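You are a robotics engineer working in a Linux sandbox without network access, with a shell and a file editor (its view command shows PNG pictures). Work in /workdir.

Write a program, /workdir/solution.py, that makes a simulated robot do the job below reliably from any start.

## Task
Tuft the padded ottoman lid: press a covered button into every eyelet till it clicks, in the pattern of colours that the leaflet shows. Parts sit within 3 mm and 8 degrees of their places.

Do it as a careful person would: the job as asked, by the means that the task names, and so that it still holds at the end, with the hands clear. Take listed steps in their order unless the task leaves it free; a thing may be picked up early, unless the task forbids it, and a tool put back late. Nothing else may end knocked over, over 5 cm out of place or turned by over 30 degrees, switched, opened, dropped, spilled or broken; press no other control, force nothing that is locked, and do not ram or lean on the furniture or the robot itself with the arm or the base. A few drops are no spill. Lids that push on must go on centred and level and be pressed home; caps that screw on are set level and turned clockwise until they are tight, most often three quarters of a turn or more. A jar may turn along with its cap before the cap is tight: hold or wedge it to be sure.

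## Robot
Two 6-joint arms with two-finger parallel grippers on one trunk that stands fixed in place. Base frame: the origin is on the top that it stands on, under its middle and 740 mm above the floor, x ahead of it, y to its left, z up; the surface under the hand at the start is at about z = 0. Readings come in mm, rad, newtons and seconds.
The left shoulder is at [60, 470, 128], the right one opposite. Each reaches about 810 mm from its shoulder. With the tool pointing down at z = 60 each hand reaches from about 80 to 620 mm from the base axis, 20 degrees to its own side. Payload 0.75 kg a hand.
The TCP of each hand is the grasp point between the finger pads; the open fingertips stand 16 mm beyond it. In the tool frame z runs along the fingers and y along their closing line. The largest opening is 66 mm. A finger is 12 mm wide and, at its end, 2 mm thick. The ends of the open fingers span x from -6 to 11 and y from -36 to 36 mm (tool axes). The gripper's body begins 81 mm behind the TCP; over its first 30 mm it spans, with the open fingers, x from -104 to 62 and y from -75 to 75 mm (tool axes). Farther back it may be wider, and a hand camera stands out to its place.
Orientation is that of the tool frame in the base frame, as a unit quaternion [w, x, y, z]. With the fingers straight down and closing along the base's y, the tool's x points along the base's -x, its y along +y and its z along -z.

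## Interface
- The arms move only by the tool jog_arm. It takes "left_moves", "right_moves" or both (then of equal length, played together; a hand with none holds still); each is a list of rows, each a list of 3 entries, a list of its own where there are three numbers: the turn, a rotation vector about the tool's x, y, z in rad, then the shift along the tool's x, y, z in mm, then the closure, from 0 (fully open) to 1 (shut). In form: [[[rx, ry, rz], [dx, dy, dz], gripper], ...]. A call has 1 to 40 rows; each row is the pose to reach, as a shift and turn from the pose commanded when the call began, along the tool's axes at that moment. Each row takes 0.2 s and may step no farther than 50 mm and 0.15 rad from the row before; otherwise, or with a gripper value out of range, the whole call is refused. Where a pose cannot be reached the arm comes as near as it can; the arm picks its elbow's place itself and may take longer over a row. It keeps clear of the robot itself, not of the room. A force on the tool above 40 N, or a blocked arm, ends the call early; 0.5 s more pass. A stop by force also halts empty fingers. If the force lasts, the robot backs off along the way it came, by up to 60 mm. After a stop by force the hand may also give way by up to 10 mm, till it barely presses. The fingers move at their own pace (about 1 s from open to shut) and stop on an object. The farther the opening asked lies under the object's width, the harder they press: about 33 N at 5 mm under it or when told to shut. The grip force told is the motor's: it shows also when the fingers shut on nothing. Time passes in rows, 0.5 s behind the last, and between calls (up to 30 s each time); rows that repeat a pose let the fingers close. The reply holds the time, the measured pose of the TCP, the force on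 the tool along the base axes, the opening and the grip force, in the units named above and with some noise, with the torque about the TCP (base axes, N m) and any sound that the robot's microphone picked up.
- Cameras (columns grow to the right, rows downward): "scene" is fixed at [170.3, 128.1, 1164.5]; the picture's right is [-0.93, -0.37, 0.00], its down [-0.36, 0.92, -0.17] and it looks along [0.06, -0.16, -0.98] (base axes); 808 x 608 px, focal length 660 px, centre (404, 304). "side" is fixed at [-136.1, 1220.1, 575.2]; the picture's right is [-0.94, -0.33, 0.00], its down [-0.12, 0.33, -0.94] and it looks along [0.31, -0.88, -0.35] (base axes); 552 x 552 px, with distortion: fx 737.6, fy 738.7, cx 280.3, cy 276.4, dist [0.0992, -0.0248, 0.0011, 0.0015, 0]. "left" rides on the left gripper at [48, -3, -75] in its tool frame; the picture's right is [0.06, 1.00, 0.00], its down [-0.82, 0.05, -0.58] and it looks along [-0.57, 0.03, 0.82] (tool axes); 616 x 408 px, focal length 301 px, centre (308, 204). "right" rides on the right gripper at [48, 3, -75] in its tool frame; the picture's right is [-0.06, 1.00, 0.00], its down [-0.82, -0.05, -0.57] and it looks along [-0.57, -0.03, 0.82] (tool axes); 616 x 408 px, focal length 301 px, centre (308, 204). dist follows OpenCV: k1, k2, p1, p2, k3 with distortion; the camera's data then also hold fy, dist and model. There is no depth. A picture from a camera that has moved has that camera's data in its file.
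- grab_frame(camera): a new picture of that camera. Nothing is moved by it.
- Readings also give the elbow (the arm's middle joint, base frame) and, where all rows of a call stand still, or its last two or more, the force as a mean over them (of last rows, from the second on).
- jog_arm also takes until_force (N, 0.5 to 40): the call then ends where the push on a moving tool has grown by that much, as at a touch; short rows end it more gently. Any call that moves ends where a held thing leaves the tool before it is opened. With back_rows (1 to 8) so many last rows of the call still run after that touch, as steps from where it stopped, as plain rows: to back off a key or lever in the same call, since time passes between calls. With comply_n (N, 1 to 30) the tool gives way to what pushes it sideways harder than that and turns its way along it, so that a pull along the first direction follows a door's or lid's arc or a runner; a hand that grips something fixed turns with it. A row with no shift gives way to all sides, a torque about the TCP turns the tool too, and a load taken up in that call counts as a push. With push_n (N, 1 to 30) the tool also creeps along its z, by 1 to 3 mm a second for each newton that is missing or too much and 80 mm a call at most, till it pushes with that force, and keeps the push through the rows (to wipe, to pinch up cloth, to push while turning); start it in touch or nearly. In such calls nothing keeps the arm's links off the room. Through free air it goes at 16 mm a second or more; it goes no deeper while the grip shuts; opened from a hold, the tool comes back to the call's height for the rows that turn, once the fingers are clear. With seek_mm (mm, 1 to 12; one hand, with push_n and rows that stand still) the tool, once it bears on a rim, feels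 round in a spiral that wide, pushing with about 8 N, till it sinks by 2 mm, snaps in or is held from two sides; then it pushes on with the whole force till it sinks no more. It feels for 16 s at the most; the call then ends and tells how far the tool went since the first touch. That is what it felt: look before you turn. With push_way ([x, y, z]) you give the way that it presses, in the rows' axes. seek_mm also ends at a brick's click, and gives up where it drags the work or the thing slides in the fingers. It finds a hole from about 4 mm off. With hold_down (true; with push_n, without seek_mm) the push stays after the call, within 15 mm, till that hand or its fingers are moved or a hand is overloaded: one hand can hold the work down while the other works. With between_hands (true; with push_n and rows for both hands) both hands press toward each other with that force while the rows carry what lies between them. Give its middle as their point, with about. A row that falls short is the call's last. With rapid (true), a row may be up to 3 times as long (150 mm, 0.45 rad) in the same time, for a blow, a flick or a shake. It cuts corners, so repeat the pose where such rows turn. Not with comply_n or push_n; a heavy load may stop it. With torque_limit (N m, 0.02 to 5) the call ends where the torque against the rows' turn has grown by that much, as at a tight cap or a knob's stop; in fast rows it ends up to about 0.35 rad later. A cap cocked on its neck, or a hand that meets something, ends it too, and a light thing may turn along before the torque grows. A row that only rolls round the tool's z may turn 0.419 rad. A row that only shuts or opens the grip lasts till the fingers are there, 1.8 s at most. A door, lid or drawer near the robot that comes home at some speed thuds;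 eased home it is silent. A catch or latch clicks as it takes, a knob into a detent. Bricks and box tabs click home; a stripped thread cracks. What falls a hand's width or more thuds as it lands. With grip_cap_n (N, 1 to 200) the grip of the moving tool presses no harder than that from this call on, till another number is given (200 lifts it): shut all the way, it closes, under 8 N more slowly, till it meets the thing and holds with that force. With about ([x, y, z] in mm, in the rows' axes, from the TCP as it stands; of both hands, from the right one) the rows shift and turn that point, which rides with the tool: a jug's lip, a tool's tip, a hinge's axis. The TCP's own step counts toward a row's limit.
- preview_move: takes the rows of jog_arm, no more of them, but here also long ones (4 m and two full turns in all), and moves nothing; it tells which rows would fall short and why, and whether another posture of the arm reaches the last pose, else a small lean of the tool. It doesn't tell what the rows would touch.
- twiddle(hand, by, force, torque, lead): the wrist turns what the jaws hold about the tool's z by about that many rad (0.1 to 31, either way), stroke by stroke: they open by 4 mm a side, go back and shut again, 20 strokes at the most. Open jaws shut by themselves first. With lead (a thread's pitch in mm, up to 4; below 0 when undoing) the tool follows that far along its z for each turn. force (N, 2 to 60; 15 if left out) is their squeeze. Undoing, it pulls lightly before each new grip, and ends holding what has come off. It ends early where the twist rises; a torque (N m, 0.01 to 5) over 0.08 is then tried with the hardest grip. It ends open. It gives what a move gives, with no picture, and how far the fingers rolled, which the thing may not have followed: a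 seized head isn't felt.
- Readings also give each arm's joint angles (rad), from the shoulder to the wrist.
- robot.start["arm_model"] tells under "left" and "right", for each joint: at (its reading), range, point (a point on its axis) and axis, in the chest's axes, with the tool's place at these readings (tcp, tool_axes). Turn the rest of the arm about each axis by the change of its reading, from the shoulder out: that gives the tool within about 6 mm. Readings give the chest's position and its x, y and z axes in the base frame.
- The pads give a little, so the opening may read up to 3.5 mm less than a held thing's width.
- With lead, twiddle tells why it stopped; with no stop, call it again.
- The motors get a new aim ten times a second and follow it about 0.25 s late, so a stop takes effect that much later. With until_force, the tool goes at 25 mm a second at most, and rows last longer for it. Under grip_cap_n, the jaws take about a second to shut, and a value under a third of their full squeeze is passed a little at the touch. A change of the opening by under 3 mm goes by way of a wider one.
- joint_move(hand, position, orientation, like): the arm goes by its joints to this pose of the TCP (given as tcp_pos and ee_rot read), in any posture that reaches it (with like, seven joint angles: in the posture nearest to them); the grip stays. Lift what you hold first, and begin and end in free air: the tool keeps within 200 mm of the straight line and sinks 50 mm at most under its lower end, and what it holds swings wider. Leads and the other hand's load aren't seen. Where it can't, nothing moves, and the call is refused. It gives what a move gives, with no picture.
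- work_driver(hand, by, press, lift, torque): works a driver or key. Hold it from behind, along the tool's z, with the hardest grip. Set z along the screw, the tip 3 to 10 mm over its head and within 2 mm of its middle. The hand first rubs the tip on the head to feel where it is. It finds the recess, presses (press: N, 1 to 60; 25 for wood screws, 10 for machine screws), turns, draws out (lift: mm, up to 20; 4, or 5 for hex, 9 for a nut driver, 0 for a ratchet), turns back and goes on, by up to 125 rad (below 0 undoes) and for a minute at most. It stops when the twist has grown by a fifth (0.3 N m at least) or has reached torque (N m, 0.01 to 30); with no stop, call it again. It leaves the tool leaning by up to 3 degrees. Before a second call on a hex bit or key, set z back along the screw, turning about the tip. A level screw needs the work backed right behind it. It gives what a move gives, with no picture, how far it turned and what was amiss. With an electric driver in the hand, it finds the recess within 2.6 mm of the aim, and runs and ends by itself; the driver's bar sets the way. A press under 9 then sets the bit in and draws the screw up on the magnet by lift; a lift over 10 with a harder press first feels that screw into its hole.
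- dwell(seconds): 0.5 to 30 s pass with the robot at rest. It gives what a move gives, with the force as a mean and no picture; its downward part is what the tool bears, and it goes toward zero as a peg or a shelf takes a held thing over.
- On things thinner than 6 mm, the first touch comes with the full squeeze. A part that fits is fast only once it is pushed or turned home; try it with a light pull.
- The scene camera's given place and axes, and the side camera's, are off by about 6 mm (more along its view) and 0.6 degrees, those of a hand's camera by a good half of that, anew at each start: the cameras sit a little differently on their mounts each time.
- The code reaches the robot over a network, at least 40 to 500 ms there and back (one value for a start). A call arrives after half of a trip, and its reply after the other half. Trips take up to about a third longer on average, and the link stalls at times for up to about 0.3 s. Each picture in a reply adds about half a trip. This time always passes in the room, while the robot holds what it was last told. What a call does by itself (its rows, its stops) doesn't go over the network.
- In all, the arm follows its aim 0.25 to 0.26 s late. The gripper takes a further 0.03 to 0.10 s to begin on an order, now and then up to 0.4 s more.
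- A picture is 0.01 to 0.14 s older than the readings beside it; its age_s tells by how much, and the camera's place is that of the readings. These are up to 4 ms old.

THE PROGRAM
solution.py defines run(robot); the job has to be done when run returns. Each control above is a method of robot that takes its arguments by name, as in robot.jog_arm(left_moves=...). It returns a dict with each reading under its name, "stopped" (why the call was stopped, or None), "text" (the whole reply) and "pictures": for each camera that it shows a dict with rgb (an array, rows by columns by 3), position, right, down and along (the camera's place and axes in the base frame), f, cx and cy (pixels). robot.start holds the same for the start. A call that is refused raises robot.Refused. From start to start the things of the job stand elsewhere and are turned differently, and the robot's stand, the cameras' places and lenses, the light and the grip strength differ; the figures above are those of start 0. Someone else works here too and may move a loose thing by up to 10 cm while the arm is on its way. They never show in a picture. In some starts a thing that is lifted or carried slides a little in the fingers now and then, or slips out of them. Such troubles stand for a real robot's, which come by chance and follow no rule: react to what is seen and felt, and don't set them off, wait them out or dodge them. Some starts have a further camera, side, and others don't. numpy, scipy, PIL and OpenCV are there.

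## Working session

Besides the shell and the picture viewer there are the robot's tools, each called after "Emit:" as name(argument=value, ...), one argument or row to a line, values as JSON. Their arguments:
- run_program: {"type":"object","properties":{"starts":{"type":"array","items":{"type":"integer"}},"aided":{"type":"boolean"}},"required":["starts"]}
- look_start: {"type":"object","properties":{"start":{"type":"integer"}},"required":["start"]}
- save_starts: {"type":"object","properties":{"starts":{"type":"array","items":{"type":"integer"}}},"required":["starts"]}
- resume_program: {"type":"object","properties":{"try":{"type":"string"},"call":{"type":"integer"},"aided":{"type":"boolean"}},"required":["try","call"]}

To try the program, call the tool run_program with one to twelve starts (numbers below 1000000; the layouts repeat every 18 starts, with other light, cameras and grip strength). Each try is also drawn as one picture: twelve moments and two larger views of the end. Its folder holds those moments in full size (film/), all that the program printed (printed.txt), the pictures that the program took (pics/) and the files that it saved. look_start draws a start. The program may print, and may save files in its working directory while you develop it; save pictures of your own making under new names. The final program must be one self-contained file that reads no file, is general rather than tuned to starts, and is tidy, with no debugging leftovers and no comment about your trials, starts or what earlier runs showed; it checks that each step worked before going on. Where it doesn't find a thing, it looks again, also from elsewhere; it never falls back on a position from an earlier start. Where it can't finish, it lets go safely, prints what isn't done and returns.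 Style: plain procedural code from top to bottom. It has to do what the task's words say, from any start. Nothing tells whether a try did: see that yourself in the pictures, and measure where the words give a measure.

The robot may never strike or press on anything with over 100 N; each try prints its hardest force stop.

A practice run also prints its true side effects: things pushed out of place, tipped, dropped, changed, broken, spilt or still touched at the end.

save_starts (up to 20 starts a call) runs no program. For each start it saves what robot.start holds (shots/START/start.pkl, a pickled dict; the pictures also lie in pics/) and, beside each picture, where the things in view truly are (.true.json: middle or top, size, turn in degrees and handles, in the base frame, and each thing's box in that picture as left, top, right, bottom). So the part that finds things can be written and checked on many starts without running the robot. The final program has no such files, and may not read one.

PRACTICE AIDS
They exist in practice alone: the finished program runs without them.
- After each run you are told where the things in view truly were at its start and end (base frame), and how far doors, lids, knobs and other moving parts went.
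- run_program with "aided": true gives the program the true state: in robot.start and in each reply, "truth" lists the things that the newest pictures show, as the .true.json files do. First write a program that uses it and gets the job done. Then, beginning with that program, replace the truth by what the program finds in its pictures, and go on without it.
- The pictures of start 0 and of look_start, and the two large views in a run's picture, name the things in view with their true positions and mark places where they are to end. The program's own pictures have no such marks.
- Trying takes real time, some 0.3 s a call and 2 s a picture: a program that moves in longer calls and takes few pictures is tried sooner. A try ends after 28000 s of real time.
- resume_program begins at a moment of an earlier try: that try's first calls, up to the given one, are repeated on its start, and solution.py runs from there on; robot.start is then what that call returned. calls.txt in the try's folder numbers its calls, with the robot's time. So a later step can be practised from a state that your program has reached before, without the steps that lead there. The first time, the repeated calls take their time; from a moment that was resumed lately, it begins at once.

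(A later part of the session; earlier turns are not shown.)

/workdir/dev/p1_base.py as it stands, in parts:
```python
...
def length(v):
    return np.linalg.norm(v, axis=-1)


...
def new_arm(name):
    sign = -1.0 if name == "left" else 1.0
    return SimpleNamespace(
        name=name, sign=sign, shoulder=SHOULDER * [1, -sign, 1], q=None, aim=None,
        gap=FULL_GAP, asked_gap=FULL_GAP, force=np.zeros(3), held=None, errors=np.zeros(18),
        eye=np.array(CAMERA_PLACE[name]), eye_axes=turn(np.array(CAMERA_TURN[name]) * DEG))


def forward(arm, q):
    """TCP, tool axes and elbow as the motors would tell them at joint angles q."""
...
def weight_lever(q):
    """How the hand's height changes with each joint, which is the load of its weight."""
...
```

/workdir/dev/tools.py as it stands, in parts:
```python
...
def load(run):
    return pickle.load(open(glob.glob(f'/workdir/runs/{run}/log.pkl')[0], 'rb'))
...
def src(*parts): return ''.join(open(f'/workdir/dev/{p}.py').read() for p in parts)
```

View /workdir/tmp/m0.png

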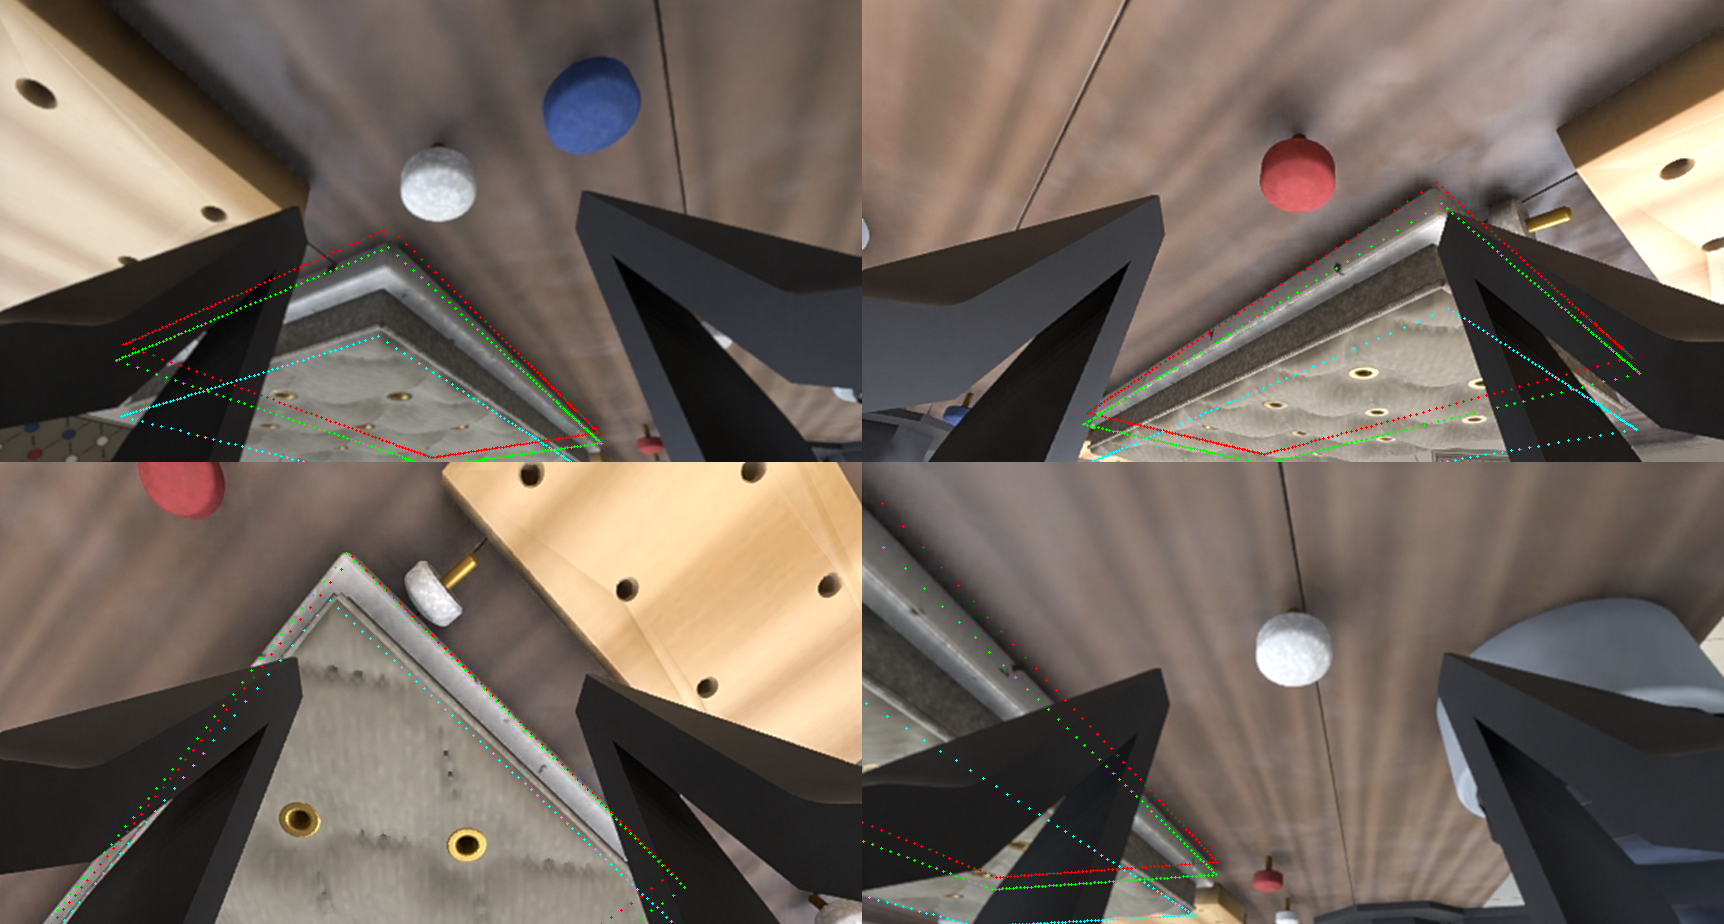

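```bash
cd /workdir; cat > tmp/t17.py <<'E'
import sys; sys.path.insert(0,'/workdir/dev')
from tools import *
exec(src('p1_base'))
M=[]
for f in sys.argv[1:]:
    for g in sorted(glob.glob(f'/workdir/runs/{f}/log.pkl')):
        M+=[dict(d,run=g) for n,d in pickle.load(open(g,'rb')) if n=='note' and d['tag']=='move' and not d['stopped'] and not d['kw']][2:]
print(len(M))
E=np.array([forward(new_arm(m['arm']),m['q'])[0]-forward(new_arm(m['arm']),m['stops'][-1])[0] for m in M])
print('tcp err',E.mean(0),E.std(0),np.percentile(length(E),(50,90,100)))
D=np.array([m['cmd']-m['q'] for m in M]); Q=np.array([m['q'] for m in M]); lev=weight_lever(Q)
tr=np.array([m['stops'][-1]-(m['stops'][-2] if len(m['stops'])>1 else m['q0']) for m in M])
R=np.array([m['q']-m['stops'][-1] for m in M])
for j in range(6):
  for h in ('left','right'):
    k=(np.abs(tr[:,j])>0.02)&np.array([m['arm']==h for m in M]); s=np.sign(tr[k,j]); A=np.c_[np.ones(k.sum()),lev[k,j],s,s*np.abs(lev[k,j])]
    if j>2: A[:,3]=0
    c=np.linalg.lstsq(A,D[k,j],rcond=None)[0]
    print(j,h,k.sum(),'now mrad %.1f %.1f'%(1000*R[k,j].mean(),1000*R[k,j].std()),'fit',c*1000,'res %.1f'%(1000*(D[k,j]-A@c).std()), 'lev',lev[k,j].min().round(2),lev[k,j].max().round(2))
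E
python3 tmp/t17.py '009*'; python3 - <<'E'
import pickle
L=pickle.load(open('/workdir/runs/009_start0/log.pkl','rb'))
d=[d for n,d in L if n=='jog_arm'][5]; print(d['text']); print([k for k in d])
E
```

```text
46
tcp err [-0.02  0.46  0.51] [1.14 0.96 1.63] [1.74 3.93 4.37]
0 left 18 now mrad -0.9 3.4 fit [0.63 0.   0.85 0.  ] res 3.2 lev 0.0 0.0
0 right 18 now mrad 1.5 3.8 fit [-1.77  0.    2.66  0.  ] res 3.8 lev 0.0 0.0
1 left 23 now mrad 0.5 3.8 fit [ 0.25 15.2   1.21 11.96] res 3.6 lev -1.36 -0.35
1 right 22 now mrad -0.8 4.4 fit [ 7.17 20.99  7.22  5.93] res 3.7 lev -1.21 -0.4
2 left 23 now mrad -0.5 7.5 fit [  3.    16.6  -26.23  49.91] res 6.5 lev -0.8 -0.64
2 right 22 now mrad -3.6 5.3 fit [14.9  28.53  4.1   6.02] res 4.8 lev -0.81 -0.55
3 left 20 now mrad 0.5 3.7 fit [ 0.16 99.21  1.92  0.  ] res 2.9 lev -0.08 0.05
3 right 15 now mrad 0.6 4.4 fit [ 0.41 58.74  4.2   0.  ] res 3.0 lev -0.1 0.05
4 left 21 now mrad 1.3 4.7 fit [-1.14 39.37  3.74  0.  ] res 4.5 lev -0.08 0.05
4 right 22 now mrad 4.3 5.5 fit [-3.88 47.48  4.69  0.  ] res 5.0 lev -0.08 0.06
5 left 19 now mrad -2.3 3.8 fit [2.33 0.   3.42 0.  ] res 3.7 lev 0.0 0.0
5 right 16 now mrad 1.1 5.6 fit [-0.89  0.    4.59  0.  ] res 5.4 lev 0.0 0.0
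time_s: 29.0
left_tcp_pos: [238.6, 55.7, 171.7]
left_ee_rot: [0.308, 0.236, 0.919, -0.071]
left_wrist_force: [0.7, -6.8, -0.3]
left_moment: [0.04, 0.04, 0.07]
left_finger_gap: 66.2
left_gripper_force: 0.1
left_joint angles: [1.372, 0.072, 0.0, 1.808, -0.625, 0.927, 1.166]
left_elbow: [76.3, 392.0, 422.1]
right_tcp_pos: [169.6, -695.4, 330.5]
right_ee_rot: [-0.006, 0.528, 0.849, 0.004]
right_wrist_force: [-1.2, 0.6, -0.6]
right_moment: [-0.03, -0.04, 0.02]
right_finger_gap: 66.0
right_gripper_force: 0.1
right_joint angles: [-1.117, -0.295, 0.0, 1.532, 0.0, 1.918, -0.007]
right_elbow: [48.8, -442.8, 434.0]
left joints allow a turn about the tool's z of: [4.189, -1.745]
chest position: [0.0, 0.1, 128.0]
chest axes: [[1.0, 0.0, 0.0], [0.0, 1.0, 0.0], [0.0, 0.0, 1.0]]
['stopped', 'text', 'time_s', 'left_tcp_pos', 'left_ee_rot', 'left_wrist_force', 'left_moment', 'left_finger_gap', 'left_gripper_force', 'left_joint angles', 'left_elbow', 'right_tcp_pos', 'right_ee_rot', 'right_wrist_force', 'right_moment', 'right_finger_gap', 'right_gripper_force', 'right_joint angles', 'right_elbow', "left joints allow a turn about the tool's z of", 'chest position', 'chest axes', 'truth', 'kw', 'n', 'pictures']
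```

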